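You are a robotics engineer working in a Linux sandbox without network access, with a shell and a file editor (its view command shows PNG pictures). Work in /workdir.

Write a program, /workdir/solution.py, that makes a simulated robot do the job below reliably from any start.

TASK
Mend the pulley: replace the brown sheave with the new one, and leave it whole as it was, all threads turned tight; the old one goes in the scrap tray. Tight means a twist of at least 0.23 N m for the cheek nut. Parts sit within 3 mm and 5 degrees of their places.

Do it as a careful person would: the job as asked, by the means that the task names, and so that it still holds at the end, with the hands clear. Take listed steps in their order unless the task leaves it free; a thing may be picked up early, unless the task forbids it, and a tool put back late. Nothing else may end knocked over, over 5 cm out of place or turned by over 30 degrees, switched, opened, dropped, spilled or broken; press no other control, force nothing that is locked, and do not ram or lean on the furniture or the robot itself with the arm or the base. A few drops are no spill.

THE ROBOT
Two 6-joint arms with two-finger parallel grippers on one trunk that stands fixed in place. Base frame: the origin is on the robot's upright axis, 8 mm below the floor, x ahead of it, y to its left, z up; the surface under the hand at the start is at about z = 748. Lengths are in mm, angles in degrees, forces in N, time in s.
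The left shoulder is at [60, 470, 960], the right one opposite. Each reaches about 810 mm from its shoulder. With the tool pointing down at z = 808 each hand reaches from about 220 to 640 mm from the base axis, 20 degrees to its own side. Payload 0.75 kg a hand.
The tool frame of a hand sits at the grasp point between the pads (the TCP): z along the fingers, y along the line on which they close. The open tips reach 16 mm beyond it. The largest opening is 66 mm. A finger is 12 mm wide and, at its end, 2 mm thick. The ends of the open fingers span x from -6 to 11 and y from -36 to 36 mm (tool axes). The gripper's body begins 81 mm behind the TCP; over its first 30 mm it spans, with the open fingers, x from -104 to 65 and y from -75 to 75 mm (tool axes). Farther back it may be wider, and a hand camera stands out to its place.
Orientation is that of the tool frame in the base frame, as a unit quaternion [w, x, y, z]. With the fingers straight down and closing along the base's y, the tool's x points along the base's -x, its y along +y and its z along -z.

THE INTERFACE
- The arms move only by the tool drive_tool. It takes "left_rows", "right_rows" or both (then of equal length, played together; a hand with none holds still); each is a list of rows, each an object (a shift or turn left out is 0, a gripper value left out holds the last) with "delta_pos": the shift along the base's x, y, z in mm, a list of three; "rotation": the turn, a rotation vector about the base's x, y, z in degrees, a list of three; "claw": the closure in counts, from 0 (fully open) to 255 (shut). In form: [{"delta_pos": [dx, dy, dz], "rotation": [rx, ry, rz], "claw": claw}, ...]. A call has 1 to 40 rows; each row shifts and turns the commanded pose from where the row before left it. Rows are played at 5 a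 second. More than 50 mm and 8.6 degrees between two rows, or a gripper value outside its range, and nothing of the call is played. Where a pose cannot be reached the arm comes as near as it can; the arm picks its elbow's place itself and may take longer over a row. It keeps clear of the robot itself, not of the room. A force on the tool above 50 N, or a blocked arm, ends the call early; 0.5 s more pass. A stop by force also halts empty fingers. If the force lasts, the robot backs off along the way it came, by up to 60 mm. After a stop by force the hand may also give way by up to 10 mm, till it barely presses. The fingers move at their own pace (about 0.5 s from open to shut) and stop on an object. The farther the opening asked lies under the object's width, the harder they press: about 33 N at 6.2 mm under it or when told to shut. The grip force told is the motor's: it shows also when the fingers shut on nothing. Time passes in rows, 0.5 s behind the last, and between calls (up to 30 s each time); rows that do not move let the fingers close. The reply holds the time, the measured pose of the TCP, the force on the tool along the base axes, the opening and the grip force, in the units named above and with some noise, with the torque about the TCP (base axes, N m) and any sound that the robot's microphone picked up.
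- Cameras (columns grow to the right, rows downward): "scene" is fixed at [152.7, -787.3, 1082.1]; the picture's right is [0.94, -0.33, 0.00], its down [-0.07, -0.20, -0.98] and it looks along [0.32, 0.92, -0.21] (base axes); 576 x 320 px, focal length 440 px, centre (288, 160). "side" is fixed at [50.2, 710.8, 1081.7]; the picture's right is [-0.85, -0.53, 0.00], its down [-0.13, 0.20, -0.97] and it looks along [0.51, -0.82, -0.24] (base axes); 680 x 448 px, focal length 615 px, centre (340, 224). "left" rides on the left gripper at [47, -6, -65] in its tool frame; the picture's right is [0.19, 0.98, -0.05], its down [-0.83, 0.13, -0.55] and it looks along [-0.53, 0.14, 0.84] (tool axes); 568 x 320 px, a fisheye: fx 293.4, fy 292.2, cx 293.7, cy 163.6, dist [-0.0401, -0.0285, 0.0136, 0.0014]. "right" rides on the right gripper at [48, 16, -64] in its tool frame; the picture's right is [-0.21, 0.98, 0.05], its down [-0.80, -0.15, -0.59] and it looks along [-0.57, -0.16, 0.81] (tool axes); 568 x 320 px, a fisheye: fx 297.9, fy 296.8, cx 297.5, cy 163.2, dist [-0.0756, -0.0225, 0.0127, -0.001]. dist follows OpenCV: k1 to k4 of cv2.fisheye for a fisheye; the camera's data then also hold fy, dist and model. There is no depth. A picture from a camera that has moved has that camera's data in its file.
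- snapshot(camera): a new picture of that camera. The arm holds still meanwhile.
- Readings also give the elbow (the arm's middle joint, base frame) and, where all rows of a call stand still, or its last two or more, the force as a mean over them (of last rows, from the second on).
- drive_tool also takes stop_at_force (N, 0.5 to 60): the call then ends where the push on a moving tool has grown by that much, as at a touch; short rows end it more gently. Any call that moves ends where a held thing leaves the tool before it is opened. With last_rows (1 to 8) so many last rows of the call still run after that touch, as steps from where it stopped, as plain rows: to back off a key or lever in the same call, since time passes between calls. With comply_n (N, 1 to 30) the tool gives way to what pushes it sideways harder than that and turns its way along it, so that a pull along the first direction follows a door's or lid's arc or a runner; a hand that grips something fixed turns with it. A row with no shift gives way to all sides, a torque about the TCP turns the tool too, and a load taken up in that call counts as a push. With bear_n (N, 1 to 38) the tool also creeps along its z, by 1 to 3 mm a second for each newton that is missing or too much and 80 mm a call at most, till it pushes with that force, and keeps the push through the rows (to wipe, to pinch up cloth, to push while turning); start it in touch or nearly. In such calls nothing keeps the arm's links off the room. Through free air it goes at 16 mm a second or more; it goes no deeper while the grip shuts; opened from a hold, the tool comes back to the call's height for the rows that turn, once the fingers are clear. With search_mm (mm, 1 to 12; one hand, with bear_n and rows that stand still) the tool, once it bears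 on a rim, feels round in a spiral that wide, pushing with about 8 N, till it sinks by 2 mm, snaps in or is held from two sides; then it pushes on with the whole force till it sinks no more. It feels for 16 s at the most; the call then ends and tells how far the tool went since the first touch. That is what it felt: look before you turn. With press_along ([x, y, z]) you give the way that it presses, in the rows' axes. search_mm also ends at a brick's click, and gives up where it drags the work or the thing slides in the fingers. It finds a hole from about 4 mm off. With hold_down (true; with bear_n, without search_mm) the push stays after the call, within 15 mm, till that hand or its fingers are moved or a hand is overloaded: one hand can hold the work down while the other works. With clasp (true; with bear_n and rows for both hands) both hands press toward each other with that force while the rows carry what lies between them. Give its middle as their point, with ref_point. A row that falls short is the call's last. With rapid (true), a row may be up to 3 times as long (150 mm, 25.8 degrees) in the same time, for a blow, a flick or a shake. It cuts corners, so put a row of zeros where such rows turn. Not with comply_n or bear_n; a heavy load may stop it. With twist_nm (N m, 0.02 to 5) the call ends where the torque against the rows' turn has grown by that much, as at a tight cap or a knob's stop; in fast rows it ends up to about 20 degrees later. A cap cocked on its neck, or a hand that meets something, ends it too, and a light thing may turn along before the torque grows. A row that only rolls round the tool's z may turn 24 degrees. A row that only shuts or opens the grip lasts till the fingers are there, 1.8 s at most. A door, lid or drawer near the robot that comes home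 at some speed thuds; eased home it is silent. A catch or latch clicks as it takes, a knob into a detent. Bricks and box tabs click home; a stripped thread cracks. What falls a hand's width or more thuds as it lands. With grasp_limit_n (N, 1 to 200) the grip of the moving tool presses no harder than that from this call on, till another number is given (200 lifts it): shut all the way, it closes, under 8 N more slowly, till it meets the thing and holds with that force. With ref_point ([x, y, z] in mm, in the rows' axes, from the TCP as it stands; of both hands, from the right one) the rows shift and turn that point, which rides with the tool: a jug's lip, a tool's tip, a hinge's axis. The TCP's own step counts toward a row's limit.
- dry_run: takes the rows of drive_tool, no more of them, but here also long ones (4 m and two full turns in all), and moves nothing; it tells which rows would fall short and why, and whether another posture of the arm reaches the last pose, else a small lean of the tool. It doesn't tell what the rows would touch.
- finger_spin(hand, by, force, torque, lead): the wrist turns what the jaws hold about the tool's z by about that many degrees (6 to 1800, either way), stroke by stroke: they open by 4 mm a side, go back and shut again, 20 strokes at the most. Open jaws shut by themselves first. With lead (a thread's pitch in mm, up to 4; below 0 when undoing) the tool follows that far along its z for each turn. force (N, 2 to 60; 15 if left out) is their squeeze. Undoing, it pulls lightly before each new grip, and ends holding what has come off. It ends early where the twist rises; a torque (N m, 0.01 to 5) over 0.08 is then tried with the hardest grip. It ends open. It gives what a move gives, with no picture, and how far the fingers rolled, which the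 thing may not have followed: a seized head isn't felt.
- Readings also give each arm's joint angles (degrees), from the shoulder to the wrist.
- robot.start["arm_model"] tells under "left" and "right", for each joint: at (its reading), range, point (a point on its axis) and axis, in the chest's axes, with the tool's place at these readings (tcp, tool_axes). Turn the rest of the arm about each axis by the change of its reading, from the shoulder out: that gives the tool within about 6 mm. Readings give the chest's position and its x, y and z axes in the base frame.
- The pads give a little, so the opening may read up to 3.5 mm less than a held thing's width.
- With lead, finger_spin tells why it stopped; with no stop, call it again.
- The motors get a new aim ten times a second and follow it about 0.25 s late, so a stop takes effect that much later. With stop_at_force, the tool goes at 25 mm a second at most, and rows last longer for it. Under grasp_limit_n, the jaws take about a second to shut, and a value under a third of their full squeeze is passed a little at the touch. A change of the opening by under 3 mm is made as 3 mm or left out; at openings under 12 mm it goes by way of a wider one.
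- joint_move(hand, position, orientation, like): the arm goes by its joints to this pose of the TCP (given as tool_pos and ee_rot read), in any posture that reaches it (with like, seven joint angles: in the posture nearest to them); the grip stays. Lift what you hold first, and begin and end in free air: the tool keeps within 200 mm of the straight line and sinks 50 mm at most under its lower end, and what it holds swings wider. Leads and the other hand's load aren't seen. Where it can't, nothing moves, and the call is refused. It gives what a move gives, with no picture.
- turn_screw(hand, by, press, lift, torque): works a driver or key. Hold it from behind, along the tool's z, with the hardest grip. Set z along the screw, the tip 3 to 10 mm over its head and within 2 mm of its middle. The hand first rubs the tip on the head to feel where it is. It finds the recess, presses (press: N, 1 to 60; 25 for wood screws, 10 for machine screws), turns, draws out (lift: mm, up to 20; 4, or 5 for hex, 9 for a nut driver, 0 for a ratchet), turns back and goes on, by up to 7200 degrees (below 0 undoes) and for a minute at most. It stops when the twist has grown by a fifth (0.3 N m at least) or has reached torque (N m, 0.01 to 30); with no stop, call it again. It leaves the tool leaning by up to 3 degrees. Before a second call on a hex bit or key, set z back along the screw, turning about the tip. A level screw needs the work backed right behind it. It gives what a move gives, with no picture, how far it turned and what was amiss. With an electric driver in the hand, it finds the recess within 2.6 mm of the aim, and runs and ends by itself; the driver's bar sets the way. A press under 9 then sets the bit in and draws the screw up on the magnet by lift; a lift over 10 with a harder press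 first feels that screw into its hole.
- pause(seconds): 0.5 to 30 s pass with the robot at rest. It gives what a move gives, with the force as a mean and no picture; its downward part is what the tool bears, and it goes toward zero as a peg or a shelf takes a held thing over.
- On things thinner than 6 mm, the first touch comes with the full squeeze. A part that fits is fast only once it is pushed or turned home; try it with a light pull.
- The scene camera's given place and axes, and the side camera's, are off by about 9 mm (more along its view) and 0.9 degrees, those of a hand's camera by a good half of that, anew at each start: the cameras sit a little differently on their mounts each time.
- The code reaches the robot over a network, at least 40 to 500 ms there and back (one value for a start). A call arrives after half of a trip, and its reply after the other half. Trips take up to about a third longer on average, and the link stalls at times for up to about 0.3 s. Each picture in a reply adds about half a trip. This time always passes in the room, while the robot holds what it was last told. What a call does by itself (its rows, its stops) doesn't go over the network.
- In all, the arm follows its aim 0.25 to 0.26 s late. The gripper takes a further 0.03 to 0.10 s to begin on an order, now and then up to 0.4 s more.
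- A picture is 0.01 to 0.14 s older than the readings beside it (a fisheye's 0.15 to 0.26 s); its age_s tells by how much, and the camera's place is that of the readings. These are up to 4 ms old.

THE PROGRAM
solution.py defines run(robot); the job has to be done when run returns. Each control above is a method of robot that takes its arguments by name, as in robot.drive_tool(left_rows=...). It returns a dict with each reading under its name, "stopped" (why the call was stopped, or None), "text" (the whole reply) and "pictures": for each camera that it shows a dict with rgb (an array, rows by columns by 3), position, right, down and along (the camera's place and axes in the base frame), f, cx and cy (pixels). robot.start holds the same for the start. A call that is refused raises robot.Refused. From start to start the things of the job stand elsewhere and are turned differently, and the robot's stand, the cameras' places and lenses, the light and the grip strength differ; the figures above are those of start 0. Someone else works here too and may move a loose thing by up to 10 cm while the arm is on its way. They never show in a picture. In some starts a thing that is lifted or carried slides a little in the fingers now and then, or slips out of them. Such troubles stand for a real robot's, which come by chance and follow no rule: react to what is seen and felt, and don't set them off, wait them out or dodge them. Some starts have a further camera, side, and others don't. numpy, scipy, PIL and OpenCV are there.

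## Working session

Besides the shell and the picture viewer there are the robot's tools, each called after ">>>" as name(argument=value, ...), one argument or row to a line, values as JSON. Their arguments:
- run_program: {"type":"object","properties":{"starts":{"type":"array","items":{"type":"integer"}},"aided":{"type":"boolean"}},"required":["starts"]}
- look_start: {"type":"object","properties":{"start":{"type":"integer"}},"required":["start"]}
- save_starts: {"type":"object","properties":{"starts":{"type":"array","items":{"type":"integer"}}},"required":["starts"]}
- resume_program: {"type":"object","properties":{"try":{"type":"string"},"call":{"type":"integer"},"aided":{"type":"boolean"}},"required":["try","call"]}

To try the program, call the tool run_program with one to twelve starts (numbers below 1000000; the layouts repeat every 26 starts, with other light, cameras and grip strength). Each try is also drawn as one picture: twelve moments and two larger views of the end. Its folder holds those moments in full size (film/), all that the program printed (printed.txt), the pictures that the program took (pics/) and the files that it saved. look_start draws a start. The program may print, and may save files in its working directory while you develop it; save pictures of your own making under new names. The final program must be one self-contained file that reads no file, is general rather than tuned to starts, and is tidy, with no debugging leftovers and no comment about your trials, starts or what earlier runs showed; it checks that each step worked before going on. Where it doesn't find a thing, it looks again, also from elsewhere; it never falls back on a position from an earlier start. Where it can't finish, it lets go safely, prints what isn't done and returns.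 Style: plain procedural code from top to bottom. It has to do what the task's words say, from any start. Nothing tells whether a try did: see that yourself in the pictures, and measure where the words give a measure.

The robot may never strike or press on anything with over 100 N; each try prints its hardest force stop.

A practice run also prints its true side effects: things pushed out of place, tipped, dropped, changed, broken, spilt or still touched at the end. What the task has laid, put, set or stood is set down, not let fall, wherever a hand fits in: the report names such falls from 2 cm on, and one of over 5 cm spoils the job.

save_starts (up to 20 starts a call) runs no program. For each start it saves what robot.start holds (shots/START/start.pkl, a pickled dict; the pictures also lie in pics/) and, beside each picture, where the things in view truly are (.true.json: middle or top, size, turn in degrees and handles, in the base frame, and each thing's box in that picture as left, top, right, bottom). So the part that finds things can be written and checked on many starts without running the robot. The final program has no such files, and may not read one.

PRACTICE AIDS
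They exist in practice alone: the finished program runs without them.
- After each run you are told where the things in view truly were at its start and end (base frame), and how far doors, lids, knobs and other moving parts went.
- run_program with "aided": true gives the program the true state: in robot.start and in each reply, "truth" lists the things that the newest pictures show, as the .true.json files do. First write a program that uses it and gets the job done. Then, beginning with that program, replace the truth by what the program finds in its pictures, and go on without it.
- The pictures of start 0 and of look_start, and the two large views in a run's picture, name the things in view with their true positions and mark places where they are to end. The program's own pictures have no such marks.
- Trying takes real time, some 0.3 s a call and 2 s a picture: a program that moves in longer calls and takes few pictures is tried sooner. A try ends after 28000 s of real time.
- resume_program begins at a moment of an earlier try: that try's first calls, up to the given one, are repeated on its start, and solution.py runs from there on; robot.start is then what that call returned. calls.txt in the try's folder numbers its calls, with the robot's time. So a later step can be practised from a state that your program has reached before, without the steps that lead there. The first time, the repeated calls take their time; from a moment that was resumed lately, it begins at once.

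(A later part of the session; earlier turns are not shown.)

```bash
cd /workdir && ls -la . src dev runs && cat src/a_arm.py
```

```text
.:
total 52
drwxr-xr-x  9 agent agent  4096 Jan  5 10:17 .
drwxr-xr-x 22 root  root   4096 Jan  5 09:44 ..
drwxr-xr-x  2 agent agent  4096 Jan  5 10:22 dev
drwxr-xr-x  2 agent agent  4096 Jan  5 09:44 pics
drwxr-xr-x  9 agent agent  4096 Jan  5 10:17 runs
drwxr-xr-x 28 agent agent  4096 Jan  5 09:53 shots
-rw-r--r--  1 agent agent 10924 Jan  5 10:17 solution.py
drwxr-xr-x  2 agent agent  4096 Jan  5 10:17 src
drwxr-xr-x  3 agent agent  4096 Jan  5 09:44 start0
drwxr-xr-x  2 agent agent  4096 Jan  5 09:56 view

dev:
total 177192
drwxr-xr-x 2 agent agent     4096 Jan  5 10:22 .
drwxr-xr-x 9 agent agent     4096 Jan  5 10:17 ..
-rw-r--r-- 1 agent agent      527 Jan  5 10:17 build.py
-rw-r--r-- 1 agent agent      557 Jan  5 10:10 cal0.py
-rw-r--r-- 1 agent agent     1346 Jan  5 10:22 cal1.py
-rw-r--r-- 1 agent agent     1011 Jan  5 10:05 cam.py
-rw-r--r-- 1 agent agent     1182 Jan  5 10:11 cmdfit.py
-rw-r--r-- 1 agent agent     1127 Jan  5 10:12 cmdfit2.py
-rw-r--r-- 1 agent agent     1501 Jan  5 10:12 cmdfit3.py
-rw-r--r-- 1 agent agent     1648 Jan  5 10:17 devlog.py
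-rw-r--r-- 1 agent agent     4605 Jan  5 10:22 fing.pkl
-rw-r--r-- 1 agent agent     4039 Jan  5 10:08 fing0.py
-rw-r--r-- 1 agent agent     2089 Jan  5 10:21 fing1.py
-rw-r--r-- 1 agent agent     3655 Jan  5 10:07 fit0.py
-rw-r--r-- 1 agent agent 91052583 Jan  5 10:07 fits.pkl
-rw-r--r-- 1 agent agent     1548 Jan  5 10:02 kin.py
-rw-r--r-- 1 agent agent     1783 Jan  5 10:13 ph2.py
-rw-r--r-- 1 agent agent     1720 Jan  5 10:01 probe_head.py
-rw-r--r-- 1 agent agent 90298320 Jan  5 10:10 sfm.pkl
-rw-r--r-- 1 agent agent     3909 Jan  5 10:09 sfm.py
-rw-r--r-- 1 agent agent      829 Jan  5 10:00 sheet.py
-rw-r--r-- 1 agent agent      920 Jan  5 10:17 t1.py
-rw-r--r-- 1 agent agent      652 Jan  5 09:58 tab.py

runs:
total 36
drwxr-xr-x 9 agent agent 4096 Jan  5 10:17 .
drwxr-xr-x 9 agent agent 4096 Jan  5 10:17 ..
drwxr-xr-x 4 agent agent 4096 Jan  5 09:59 003_start0
drwxr-xr-x 4 agent agent 4096 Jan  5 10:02 004_start0
drwxr-xr-x 4 agent agent 4096 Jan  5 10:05 005_start0
drwxr-xr-x 4 agent agent 4096 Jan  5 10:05 005_start1
drwxr-xr-x 4 agent agent 4096 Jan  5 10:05 005_start17
drwxr-xr-x 4 agent agent 4096 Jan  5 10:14 006_start11
drwxr-xr-x 4 agent agent 4096 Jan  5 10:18 007_start3

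src:
total 20
drwxr-xr-x 2 agent agent 4096 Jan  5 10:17 .
drwxr-xr-x 9 agent agent 4096 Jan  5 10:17 ..
-rw-r--r-- 1 agent agent 8320 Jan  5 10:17 a_arm.py
"""Mend the pulley: take it apart, swap the brown sheave for the new one, build it up again."""
import cv2
import numpy as np
from scipy.ndimage import gaussian_filter1d
from scipy.optimize import least_squares
from scipy.spatial.transform import Rotation

RAD = np.pi / 180
UP = np.array([0.0, 0.0, 1.0])
JOINTS = [0, 1, 3, 4, 5, 6]
PLAY = np.array([0.1, 1.0, 0.42, 0.08, 0.2, 0.06])    # how far a joint trails its aim, degrees
GIVE = np.array([0.3, 0.39, 0.23, 0.4, 0.4, 1.0])     # degrees for each N m
FINE = np.array([0.03, 0.04, 0.05, 0.08, 0.08, 0.3])  # joint errors that are left alone

W = {}      # what is known about the robot and the work
ARMS = {}


def turn(vector):
    """Rotation matrix of a rotation vector in degrees."""
    return cv2.Rodrigues(np.asarray(vector, float) * RAD)[0]


def turn_of(matrix):
    """Rotation vector, in degrees, of a rotation matrix."""
    return Rotation.from_matrix(matrix).as_rotvec(degrees=True)


def length(vector):
    return np.linalg.norm(vector, axis=-1)


def unit(vector):
    vector = np.asarray(vector, float)
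    return vector / (length(vector)[..., None] + 1e-12)


def bearing(vector):
    return np.arctan2(vector[1], vector[0]) / RAD


def heading(angle):
    return np.array([np.cos(angle * RAD), np.sin(angle * RAD), 0.0])


def wrap(angle, period=360):
    return (angle + period / 2) % period - period / 2


# ---------------------------------------------------------------- the arms

def forward(hand, q):
    """Tool position, tool axes and Jacobian (per degree) at joint angles q."""
    arm = ARMS[hand]
    rot, shift, axes, points = np.eye(3), np.zeros(3), [], []
    for axis, point, angle in zip(arm["axis"], arm["point"], q - arm["at"]):
        axes.append(rot @ axis)
        points.append(rot @ point + shift)
        rot = rot @ turn(axis * angle)
        shift = points[-1] - rot @ point
    pos = rot @ arm["tcp"] + shift
    axes = np.array(axes)
    return pos, rot @ arm["tool"], np.vstack([np.cross(axes, pos - points).T * RAD, axes.T])


def inverse(hand, pos, rot, q):
    """Joint angles near q that give this tool pose."""
    q = np.array(q, float)
    for _ in range(60):
        p, r, jac = forward(hand, q)
        miss = np.r_[pos - p, turn_of(rot @ r.T)]
        if abs(miss).max() < 0.005:
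            break
        step = np.linalg.solve(jac.T @ jac + 1e-4 * np.eye(6), jac.T @ miss)
        q += step * min(1, 15 / (abs(step).max() + 1e-9))
    return q


def sag(hand, q):
    """How far the aim of each joint must lie from its angle to bear the arm's weight."""
    _, rot, jac = forward(hand, q)
    return jac[2] * [0, 0.13, 0.06, 0, 0.1, 0]


def take_readings(reply):
    W["reply"] = reply
    for hand, arm in ARMS.items():
        q = np.array(reply[hand + "_joint angles"], float)[JOINTS]
        pos, rot, jac = forward(hand, q)
        jac = jac[:3]
        q = q + jac.T @ np.linalg.solve(jac @ jac.T + np.eye(3), reply[hand + "_tool_pos"] - pos)
        arm["q"] = q
        arm["force"] = np.array(reply.get(hand + "_mean force", reply[hand + "_wrist_force"]), float)
        arm["torque"] = np.array(reply[hand + "_torque"], float)
        arm["opening"] = float(reply[hand + "_opening"])


def joint_torques(hand):
    """The motors' torques that lie behind the force reading."""
    arm = ARMS[hand]
    _, rot, jac = forward(hand, arm["q"])
    moment = np.cross(-0.2 * rot[:, 2], arm["force"]) + arm["torque"]
    return jac[:3].T @ arm["force"] / RAD / 1000 + jac[3:].T @ moment


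def reckon_aim(hand):
    """Work out the commanded pose from the motors' torques, after the robot has set it itself."""
    arm = ARMS[hand]
    arm["aim"] = arm["q"] + sag(hand, arm["q"]) + arm["bias"] - GIVE * joint_torques(hand)
    arm["way"] = np.zeros(6)


def set_up(robot):
    W.clear()
    W["robot"] = robot
    chest = np.array(robot.start["chest position"], float)
    axes = Rotation.from_matrix(np.array(robot.start["chest axes"]).T).as_matrix()
    for hand, model in robot.start["arm_model"].items():
        ARMS[hand] = {
            "at": np.array(model["at"])[JOINTS], "range": np.array(model["range"])[JOINTS],
            "point": np.array(model["point"])[JOINTS] @ axes.T + chest,
            "axis": unit(np.array(model["axis"])[JOINTS]) @ axes.T,
            "tcp": axes @ model["tcp"] + chest,
            "tool": axes @ Rotation.from_matrix(np.array(model["tool_axes"]).T).as_matrix(),
            "zero": np.zeros(6), "bias": np.zeros(6), "play": PLAY.copy()}
    take_readings(robot.start)
    for hand in ARMS:
        reckon_aim(hand)


def joints(hand):
    """True joint angles: the readings plus the calibrated zero errors."""
    return ARMS[hand]["q"] + ARMS[hand]["zero"]


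def tool(hand):
    return forward(hand, joints(hand))[:2]


def claw_for(opening):
    return float(np.clip(255 * (1 - opening / 66), 0, 255))


def play(hand, path, claw=None, rest=0, free=True, **options):
    """Drive through a list of true joint angles, leading each joint by its friction."""
    arm = ARMS[hand]
    before, last, rows = arm["q"].copy(), arm["q"], []
    pos, rot, _ = forward(hand, arm["aim"])
    way = np.zeros(6)
    for q in np.array(path) - arm["zero"]:
        moving = abs(q - last) > FINE
        way = np.where(moving, np.sign(q - last), way)
        last = np.where(moving, q, last)
        arm["aim"] = q + sag(hand, q) + arm["bias"] + way * arm["play"]
        p, r, _ = forward(hand, arm["aim"])
        shift, twist = p - pos, turn_of(r @ rot.T)
        parts = int(max(length(shift) / 48, length(twist) / 8.5)) + 1
        rows += [{"delta_pos": (shift / parts).tolist(), "rotation": (twist / parts).tolist()}
                 for _ in range(parts)]
        pos, rot = p, r
    if claw is not None:
        rows[0]["claw"] = claw
    rows += [{"delta_pos": [0, 0, 0]} for _ in range(rest)]
    for first in range(0, len(rows), 40):
        reply = W["robot"].drive_tool(**{hand + "_rows": rows[first:first + 40]}, **options)
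        take_readings(reply)
        if reply["stopped"]:
            reckon_aim(hand)
            return reply["stopped"]
    if free:
        miss = np.clip(q - arm["q"], -1.5, 1.5)
        miss *= np.where(abs(q - before) > 0.5, 1.0, 0.7) * ((way != 0) | (abs(arm["q"] - before) > FINE))
        share = np.where(way * arm["way"] < 0, 0.3, 0)
        wider = np.clip(arm["play"] + share * way * miss, 0.5 * PLAY, 1.6 * PLAY) - arm["play"]
        arm["play"] += wider
        arm["bias"] += miss - way * wider
    arm["way"] = np.where(way != 0, way, arm["way"])
    return None


def posture(hand, pos, rot):
    """Elbow-up joint angles for a tool pose."""
    arm = ARMS[hand]
    base = arm["point"][0]
    sense = arm["axis"][0][2]
    q = np.array([arm["at"][0], 25, 75, 0, 70, 0.0])
    q[0] += sense * wrap(bearing(pos - base) - bearing(arm["point"][4] - base))
    _, r, jac = forward(hand, q)
    q[5] = turn_of(rot @ r.T) @ jac[3:, 5]
    q = inverse(hand, pos, rot, q)
    q[5] = wrap(q[5])
    return q


def line(hand, start, pos, rot, step=30):
    """Joint angles along a straight line of the TCP from the joint angles start to a pose."""
    end = posture(hand, pos, rot)
    origin = forward(hand, start)[0]
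    probe = [forward(hand, start + (end - start) * t)[1] for t in np.linspace(0, 1, 5)]
    swing = 4 * max(length(turn_of(b @ a.T)) for a, b in zip(probe, probe[1:]))
    count = int(max(length(pos - origin) / step, swing / 7.5)) + 1
    path = []
    for t in np.arange(1, count + 1) / count:
        q = start + (end - start) * t
        path.append(inverse(hand, origin + (pos - origin) * t, forward(hand, q)[1], q))
    return path


def move(hand, pos, rot, within=3.0, step=30, claw=None):
    """Go straight to a true tool pose in free air and correct until the TCP is that near."""
    pos = np.asarray(pos, float)
    for _ in range(8):
        stopped = play(hand, line(hand, joints(hand), pos, rot, step), claw=claw)
        claw = None
        p, r = tool(hand)
        if stopped or (length((p - pos) * [1, 1, 0.6]) < within and length(turn_of(r @ rot.T)) < 1 + within / 2):
            break
    return stopped


def grip_axes(yaw, lean=0.0):
    """Tool axes with the fingers leaning toward the bearing yaw and closing across it."""
    return turn([0, 0, yaw]) @ turn([0, 180 - lean, 0])
```

```bash
cd /workdir && cat dev/build.py dev/devlog.py dev/cam.py dev/tab.py dev/t1.py
```

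```text
import sys,glob,re
src='\n\n'.join(open(f).read() for f in sorted(glob.glob('/workdir/src/*.py')))
mode=sys.argv[1]
if mode=='final':
    src=''.join(l for l in src.splitlines(True) if not l.rstrip().endswith('#dev'))
elif mode=='dev':
    src+=open('/workdir/dev/devlog.py').read()+'\n_run=run\ndef run(robot): _main(robot,_run)\n'
else:
    src+=open('/workdir/dev/devlog.py').read()+'\n'+open(mode).read()+'\ndef run(robot): _main(robot,body)\n'
open('/workdir/solution.py','w').write(src)
compile(src,'solution.py','exec')

# ================= development harness
import pickle as _pk, time as _time, traceback as _tb, types as _ty
np.set_printoptions(suppress=True, linewidth=220, precision=2)
_LOG = []; _OUT = []
def note(*a):
    _OUT.append(f"[{len(_LOG)-1}] " + ' '.join(' '.join(str(np.round(x, 2) if isinstance(x, (float, np.ndarray)) else x).split()) for x in a))
def truth(name, r=None):
    if r is None: r = [l[2] for l in _LOG if l[2].get('truth')][-1]
    return [t for t in r['truth'] if t['name'] == name]
def tell(*names):
    for n in names: note('   truth', n, [(t['centre'], t['yaw'], t['tilt']) for t in truth(n)])
def _wrap(robot):
    w = _ty.SimpleNamespace(start=robot.start, Refused=robot.Refused)
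    _LOG.append(('start', {}, robot.start))
    def mk(n):
        def f(**kw):
            r = getattr(robot, n)(**kw); _LOG.append((n, kw, r))
            ex = {k: v for k, v in r.items() if not any(s in k for s in ('_tool_pos', '_ee_rot', '_wrist_force', '_torque', '_opening', '_grasp_force', '_joint angles', '_elbow', 'chest', 'clock', 'text', 'pictures', 'truth', 'joints allow', 'mean force', 'taken')) and v is not None}
            if ex: note('  !!', n, ex)
            return r
        return f
    for n in ('drive_tool', 'snapshot', 'finger_spin', 'pause', 'joint_move', 'dry_run'): setattr(w, n, mk(n))
    return w
def _main(robot, fn):
    t = _time.time()
    try: fn(_wrap(robot))
    except Exception:
        note(_tb.format_exc()); print(_tb.format_exc()[-900:]); raise
    finally:
        note('real time', _time.time() - t)
        _pk.dump(_LOG, open('log.pkl', 'wb')); open('out.txt', 'w').write('\n'.join(_OUT) + '\n')
import numpy as np,cv2,pickle
from kin import *
def camframe(p):
    R=np.array([p['right'],p['down'],p['along']]).T
    return Ro.from_matrix(R).as_matrix(),np.array(p['position'],float)
def proj(p,X):
    X=np.asarray(X,float)
    r=np.hypot(X[...,0],X[...,1])+1e-9
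    th=np.arctan2(r,X[...,2]);k=p['dist'];t2=th*th
    d=th*(1+t2*(k[0]+t2*(k[1]+t2*(k[2]+t2*k[3]))))/r
    return np.stack([p['cx']+p['f']*d*X[...,0],p['cy']+p['fy']*d*X[...,1]],-1)
def rays(p,uv):
    uv=np.asarray(uv,float)
    x=(uv[...,0]-p['cx'])/p['f'];y=(uv[...,1]-p['cy'])/p['fy'];d=np.hypot(x,y)+1e-9;th=d.copy();k=p['dist']
    for i in range(12):
        t2=th*th;th=d/(1+t2*(k[0]+t2*(k[1]+t2*(k[2]+t2*k[3]))))
    return np.stack([np.sin(th)*x/d,np.sin(th)*y/d,np.cos(th)],-1)
def mount(start,h):
    m=model(start,h);p,_=rpose(start,h)
    Rt=np.array(start['chest axes']).T@m['R']
    Rc,c=camframe(start['pictures'][h])
    return Rt.T@Rc,Rt.T@(c-p)
def start(s): return pickle.load(open(f'/workdir/shots/{s}/start.pkl','rb'))
import json,glob,pickle
def truth(s):
    out={}
    for f in sorted(glob.glob(f'/workdir/shots/{s}/pics/*.true.json')):
        for t in json.load(open(f))['things']:
            c=tuple(t.get('centre',t.get('top')))
            out[(t['name'],c)]=t
    return out
if __name__=='__main__':
  for s in range(26):
    T=truth(s)
    d=pickle.load(open(f'/workdir/shots/{s}/start.pkl','rb'))
    print('==',s,list(d['pictures']),d['left_tool_pos'],d['right_tool_pos'])
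    for (n,c),t in sorted(T.items()):
        if n in('pulley scrap','pulley frame','lifting eye') : continue
        print('  ',n,[int(x) for x in c],t.get('yaw'),end=';')
    print()
def body(robot):
    set_up(robot);rng=np.random.default_rng(0)
    for h,P in (('left',np.array([440,80,930.])),('right',np.array([400,-300,880.]))):
        R=grip_axes(-40 if h=='left' else 10)
        for k in range(6):
            p=P+rng.uniform(-12,12,3);E=[]
            for i in range(6):
                play(h,line(h,joints(h),p,R));E.append(str((tool(h)[0]-p).round(1)))
            note(*E)
        note(ARMS[h]['play'],ARMS[h]['bias'])
        for st in(-3,3):
            E=[]
            for i in range(10):
                p=p+[0,0,st];play(h,line(h,joints(h),p,R));E.append(str((tool(h)[0]-p).round(1)))
            note(*E)
        move(h,p,R,.5);E=[str((tool(h)[0]-p).round(1))]
        for c in(100,200,255,180,0):
            take_readings(robot.drive_tool(**{h+'_rows':[{'claw':c}]}));E.append(str((tool(h)[0]-p).round(1))+str(ARMS[h]['opening']));robot.snapshot(camera=h)
        note('claw',*E)
```

```bash
cd /workdir && cat dev/fit0.py dev/fing0.py dev/fing1.py dev/sheet.py
```

```text
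from cam import *
from scipy.optimize import least_squares
def cheek_outline(step=3.0,R1=33,R2=18,L=80):
    a=np.arccos((R1-R2)/L)
    P=[];N=[]
    for c,r,t0,t1 in((0,R1,a,2*np.pi-a),(L,R2,-a,a)):
        t=np.linspace(t0,t1,int(r*(t1-t0)/step))
        n=np.c_[np.cos(t),np.sin(t),0*t];P.append(n*r+[c,0,0]);N.append(n)
    for s in(1,-1):
        n=np.array([np.cos(a),s*np.sin(a),0]);t=np.linspace(0,1,int(78/step))[1:-1,None]
        P.append(n*R1*(1-t)+(n*R2+[L,0,0])*t);N.append(n+0*t)
    return np.vstack(P),np.vstack(N)
def sample(img,uv):
    sh=uv.shape[:-1];uv=uv.reshape(-1,uv.shape[-2],2).astype(np.float32)
    o=cv2.remap(img,uv[...,0],uv[...,1],cv2.INTER_LINEAR,borderMode=cv2.BORDER_REPLICATE)
    return o.reshape(sh+img.shape[2:])
def yellow(p):
    a=p['rgb'].astype(np.float32);return (a[...,0]+a[...,1])/2-a[...,2]
def fit_cheek(p,R,t):
    # R,t : object in camera
    P,N=cheek_outline();Y=cv2.GaussianBlur(yellow(p),(0,0),0.7)
    V=p['rgb'].max(2).astype(np.float32)
    best=None
    def inside(uv,m=2): return (uv[...,0]>m)&(uv[...,0]<567-m)&(uv[...,1]>m)&(uv[...,1]<319-m)
    g=np.arange(-27,28,1.5);D=np.stack(np.meshgrid(g,g,np.arange(-18,19,6)),-1).reshape(-1,1,3)
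    ui=proj(p,(P[::2]-2*N[::2]+D)@R.T+t);uo=proj(p,(P[::2]+2*N[::2]+D)@R.T+t)
    sc=(np.clip(sample(Y,ui)-sample(Y,uo),-30,30)*inside(ui)*inside(uo)).sum(1)
    t=t+R@D[sc.argmax(),0]
    T=np.cross([0,0,1],N)
    for reach in(8,6,4,3,2,2):
        uv=proj(p,P@R.T+t);d=proj(p,(P+.1*T)@R.T+t)-uv;d/=np.linalg.norm(d,axis=1)[:,None]
        n=np.c_[-d[:,1],d[:,0]];n*=np.sign(((proj(p,(P+.1*N)@R.T+t)-uv)*n).sum(1))[:,None]
        s=np.arange(-reach-1,reach+1.01,.25)
        pr=sum(sample(Y,uv[:,None]+k*d[:,None]+n[:,None]*s[None,:,None]) for k in(-1,0,1))/3
        gr=pr[:,:-4]-pr[:,4:];gr=(gr[:,:-4]+gr[:,1:-3]+gr[:,2:-2]+gr[:,3:-1]+gr[:,4:])/5;s=s[4:-4]
        k=gr.argmax(1);st=gr.max(1)
        ok=(k>0)&(k<len(s)-1)&(st>4)&inside(uv,5)&(sample(Y,(uv-4*n)[None])[0]>50)&(sample(Y,(uv+4*n)[None])[0]>12)
        q=uv+n*s[k][:,None]
        def res(x):
            return ((proj(p,(P[ok]-[32,0,0])@(R@rv(x[:3])).T+R@[32,0,0]+t+x[3:])-q[ok])*n[ok]).sum(1)
        o=least_squares(lambda x:np.r_[res(x),x[:3]*.03,x[3:]*.01],np.zeros(6),loss='cauchy',f_scale=max(.3,reach/6))
        R2=R@rv(o.x[:3]);t=t+o.x[3:]+(R-R2)@[32,0,0];R=R2
    r=res(np.zeros(6))
    return R,t,P[ok],q[ok],n[ok],r
def draw(p,pts,sc=2):
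    im=cv2.resize(p['rgb'][...,::-1],None,fx=sc,fy=sc,interpolation=cv2.INTER_CUBIC)
    for uv,col in pts:
        for u in np.reshape(uv,(-1,2)):
            cv2.circle(im,tuple(((u+.5)*sc-.5).round().astype(int)),1,col,-1)
    return im
if __name__=='__main__':
  import sys
  out={};ims=[]
  for run in sys.argv[1:]:
    L=pickle.load(open(f'../runs/{run}/log.pkl','rb'))
    tr=L[0][2]['truth'];b=[t for t in tr if t['name']=='brown sheave'][0]
    Rw=rv([0,0,b['yaw']]);tw=np.array(b['centre'])+[0,0,43]
    for n,kw,r in L:
        if n!='snapshot': last=r;continue
        h=kw['camera'];p=r['pictures'][h];Rc,c=camframe(p)
        R,t,P,q,nn,res=fit_cheek(p,Rc.T@Rw,Rc.T@(tw-c))
        Rt=Rw@R.T;ct=tw-Rt@t
        out.setdefault((run,h),[]).append(dict(p=p,r=last,R=R,t=t,P=P,q=q,n=nn,res=res,Rw=Rw,tw=tw,start={k:v for k,v in L[0][2].items()}))
        if run.endswith('t1'): print(h,rq(last,h).round(0),len(q),np.median(abs(res)).round(2),'dR',lg(Rt@Rc.T).round(1),'dc',(ct-c).round(1))
        ims.append(draw(p,[(proj(p,cheek_outline()[0]@R.T+t),(255,0,0)),(q,(0,0,255))]))
  pickle.dump(out,open('fits.pkl','wb'))
  from sheet import sheet
  sheet([ims[i] for i in(0,22,55,75)],'../view/a.png',2,crop=(200,0,950,560))
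from fit0 import *
from scipy.sparse import lil_matrix
# params: xa xb | lower edge x at z=-12,-35 | tip thick | upper outer (x,y) at z=-12 | inner y off at tip, at -35
G0=np.array([-0.5,9.5,-2.5,-4.,1.2,11.5,12.,0,0])
def finger_pts(G,w):
    xa,xb,x1,x2,th,xu,yu,y0,y1=G
    P=[];T=[];O=[]
    for s in(-1,1):
        ym=y0+(y1-y0)*28/51
        segs=[((xa,y0,16),(xb,y0,16),7,(0,0,1)),((xa,y0,16),(x1,ym,-12),12,(-1,0,0)),((x1,ym,-12),(x2,y1,-35),8,(-1,0,0)),((xb,y0+th,16),(xu,yu,-12),14,(1,0,0))]
        for a,b,n,o in segs:
            a=np.array(a,float);b=np.array(b,float);a[1]=s*(w+a[1]);b[1]=s*(w+b[1])
            t=np.linspace(0,1,n+2)[1:-1,None]
            P.append(a*(1-t)+b*t);T.append((b-a)/np.linalg.norm(b-a)+0*t);O.append(np.array(o)+0*t)
    return np.vstack(P),np.vstack(T),np.vstack(O)
def normals(p,R,t,P,T,O):
    uv=proj(p,(P-t)@R);d=proj(p,(P+.1*T-t)@R)-uv;d/=np.linalg.norm(d,axis=1)[:,None]
    n=np.c_[-d[:,1],d[:,0]];n*=np.sign(((proj(p,(P+.1*O-t)@R)-uv)*n).sum(1))[:,None]
    return uv,d,n
def measure(p,R,t,G,w,reach):
    P,T,O=finger_pts(G,w);uv,d,n=normals(p,R,t,P,T,O)
    Y=cv2.GaussianBlur(p['rgb'][...,0].astype(np.float32),(0,0),0.7)
    s=np.arange(-reach-1,reach+1.01,.125)
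    pr=sum(sample(Y,uv[:,None]+k*d[:,None]+n[:,None]*s[None,:,None]) for k in(-1,0,1))/3
    from scipy.ndimage import gaussian_filter1d
    gr=gaussian_filter1d(pr,5,axis=1,order=1)[:,8:-8]*8;s=s[8:-8]
    k=gr.argmax(1);ok=(k>0)&(k<len(s)-1)&(gr.max(1)>5)&(uv[:,1]<314)&(uv[:,1]>4)
    return ok,uv+n*s[k][:,None],n
def coarse(p,R,t,G,w):
    P,T,O=finger_pts(G,w);uv,d,n=normals(p,R,t,P,T,O)
    Y=np.log(cv2.GaussianBlur(p['rgb'][...,0].astype(np.float32),(0,0),1)+10)
    g=np.arange(-10,10.1,1);D=np.stack(np.meshgrid(g,g,g),-1).reshape(-1,1,3)
    u=proj(p,(P-t-D)@R)
    sc=np.clip(sample(Y,u+4*n)-sample(Y,u-4*n),-.5,.5).sum(1)
    return t+D[sc.argmax(),0]
if __name__=='__main__':
    V=[]
    for s in range(26):
        d=start(s)
        for h in('left','right'):
            R,t=mount(d,h);p=d['pictures'][h]
            V.append(dict(p=p,R0=R,t0=t,w=33.,x=np.r_[0,0,0,coarse(p,R,t,G0,33)-t],id=(s,h)))
    G=G0.copy()
    for reach in(10,7,4,3,2):
        for v in V: v['m']=measure(v['p'],rv(v['x'][:3])@v['R0'],v['t0']+v['x'][3:],G,v['w'],reach)
        def res(x,parts=False):
            P=finger_pts(x[:9],33)[0];out=[]
            for i,v in enumerate(V):
                y=x[9+6*i:15+6*i];ok,q,n=v['m']
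                r=((proj(v['p'],(P[ok]-v['t0']-y[3:])@(rv(y[:3])@v['R0']))-q[ok])*n[ok]).sum(1)/.3
                c=max(reach/2,1);r=np.sign(r)*c*np.sqrt(np.log1p((r/c)**2))
                out.append(np.r_[r,y[:3]/.5,y[3:]/3])
            out.append(x[7:9]/.3)
            return out if parts else np.concatenate(out)
        x=np.concatenate([G]+[v['x'] for v in V]);pp=res(x,True);Sp=lil_matrix((sum(map(len,pp)),len(x)));k=0
        for i,a in enumerate(pp):
            Sp[k:k+len(a),:9]=1
            if i<len(V): Sp[k:k+len(a),9+6*i:15+6*i]=1
            k+=len(a)
        from scipy.optimize._numdiff import approx_derivative
        for it in range(8):
            J=approx_derivative(res,x,method='2-point',abs_step=1e-4,sparsity=Sp).toarray();x=x-np.linalg.solve(J.T@J+1e-6*np.eye(len(x)),J.T@res(x))*.7
        G=x[:9]
        for i,v in enumerate(V): v['x']=x[9+6*i:15+6*i]
        print(reach,G.round(2),np.median(abs(res(x)))*.3)
    X=np.array([v['x'] for v in V]);print(X.mean(0).round(2),X.std(0).round(2),abs(X).max(0).round(2))
    print(np.array([v['R0'].T@v['x'][3:] for v in V]).std(0),[int(v['m'][0].sum()) for v in V])
    pickle.dump((G,{v['id']:v['x'] for v in V}),open('fing.pkl','wb'))
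    P=finger_pts(G,33)[0]
    Rr=np.array([np.where(v['m'][0],((proj(v['p'],(P-v['t0']-v['x'][3:])@(rv(v['x'][:3])@v['R0']))-v['m'][1])*v['m'][2]).sum(1),np.nan) for v in V])
    print(np.nanmedian(Rr,0).round(1))
    from sheet import sheet
    sheet([draw(v['p'],[(proj(v['p'],(P-v['t0']-v['x'][3:])@(rv(v['x'][:3])@v['R0'])),(0,255,0))]) for v in V[2:4]],'../view/a.png',1)
from fing0 import *
G,FX=pickle.load(open('fing.pkl','rb'))
C=[];V=[]
for s in range(26):
    d=start(s)
    for h in('left','right'):
        R,t=mount(d,h);C.append((R,t));V.append(dict(p=d['pictures'][h],w=33.,c=len(C)-1))
for run in('005_start0','005_start1','005_start17','007_start3'):
    s=int(run.split('start')[1])
    for k,(n,kw,r) in enumerate(pickle.load(open(f'../runs/{run}/log.pkl','rb'))):
        if n!='snapshot': last=r;continue
        h=kw['camera'];w=last[h+'_opening']/2
        if 5<w<32 or (w>32 and k%5==0): V.append(dict(p=r['pictures'][h],w=w,c=2*s+(h=='right')))
x=np.concatenate([G]+[FX[(s,h)] for s in range(26) for h in('left','right')])
from scipy.optimize._numdiff import approx_derivative
def cam(x,c): y=x[9+6*c:15+6*c];return rv(y[:3])@C[c][0],C[c][1]+y[3:]
for reach in(5,3,2):
    for v in V: v['m']=measure(v['p'],*cam(x,v['c']),x[:9],v['w'],reach)
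    def res(x,parts=False):
        out=[];PP={}
        for v in V:
            if v['w'] not in PP: PP[v['w']]=finger_pts(x[:9],v['w'])[0]
            P=PP[v['w']];R,t=cam(x,v['c']);ok,q,n=v['m']
            r=((proj(v['p'],(P[ok]-t)@R)-q[ok])*n[ok]).sum(1)/.3
            c=max(reach/2,1);out.append(np.sign(r)*c*np.sqrt(np.log1p((r/c)**2)))
        for c in range(52): y=x[9+6*c:15+6*c];out.append(np.r_[y[:3]/.4,y[3:]@C[c][0]/[3,3,6]])
        return out if parts else np.concatenate(out)
    pp=res(x,True);Sp=lil_matrix((sum(map(len,pp)),len(x)));k=0
    for a,c in zip(pp,[v['c'] for v in V]+list(range(52))):
        Sp[k:k+len(a),:9]=1;Sp[k:k+len(a),9+6*c:15+6*c]=1;k+=len(a)
    for it in range(8):
        J=approx_derivative(res,x,method='2-point',abs_step=1e-4,sparsity=Sp);x=x-np.linalg.solve((J.T@J).toarray()+1e-6*np.eye(len(x)),J.T@res(x))*.7
    print(reach,x[:9].round(2),np.median(abs(res(x)))*.3)
X=x[9:].reshape(-1,6);print(X.mean(0).round(2),X.std(0).round(2))
print([(v['w'],round(float(np.median(abs(a)))*.3,2)) for v,a in zip(V,res(x,True)) if v['w']<32])
pickle.dump((x[:9],{(s,h):X[2*s+(h=='right')] for s in range(26) for h in('left','right')}),open('fing.pkl','wb'))
import cv2,numpy as np,sys,glob
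def sheet(files,out,cols=3,scale=1.0,crop=None,label=True):
    ims=[]
    for f in files:
        im=cv2.imread(f) if isinstance(f,str) else f
        if crop: im=im[crop[1]:crop[3],crop[0]:crop[2]]
        im=cv2.resize(im,None,fx=scale,fy=scale,interpolation=cv2.INTER_CUBIC if scale>=1 else cv2.INTER_AREA)
        if label and isinstance(f,str): cv2.putText(im,f.split('/')[-1][:-4],(3,14),0,0.5,(0,255,255),1)
        ims.append(im)
    h=max(i.shape[0] for i in ims);w=max(i.shape[1] for i in ims)
    rows=(len(ims)+cols-1)//cols
    S=np.zeros((rows*h,cols*w,3),np.uint8)
    for k,i in enumerate(ims): S[k//cols*h:k//cols*h+i.shape[0],k%cols*w:k%cols*w+i.shape[1]]=i
    cv2.imwrite(out,S)
if __name__=='__main__':
    sheet(sys.argv[4:],sys.argv[1],int(sys.argv[2]),float(sys.argv[3]))
```

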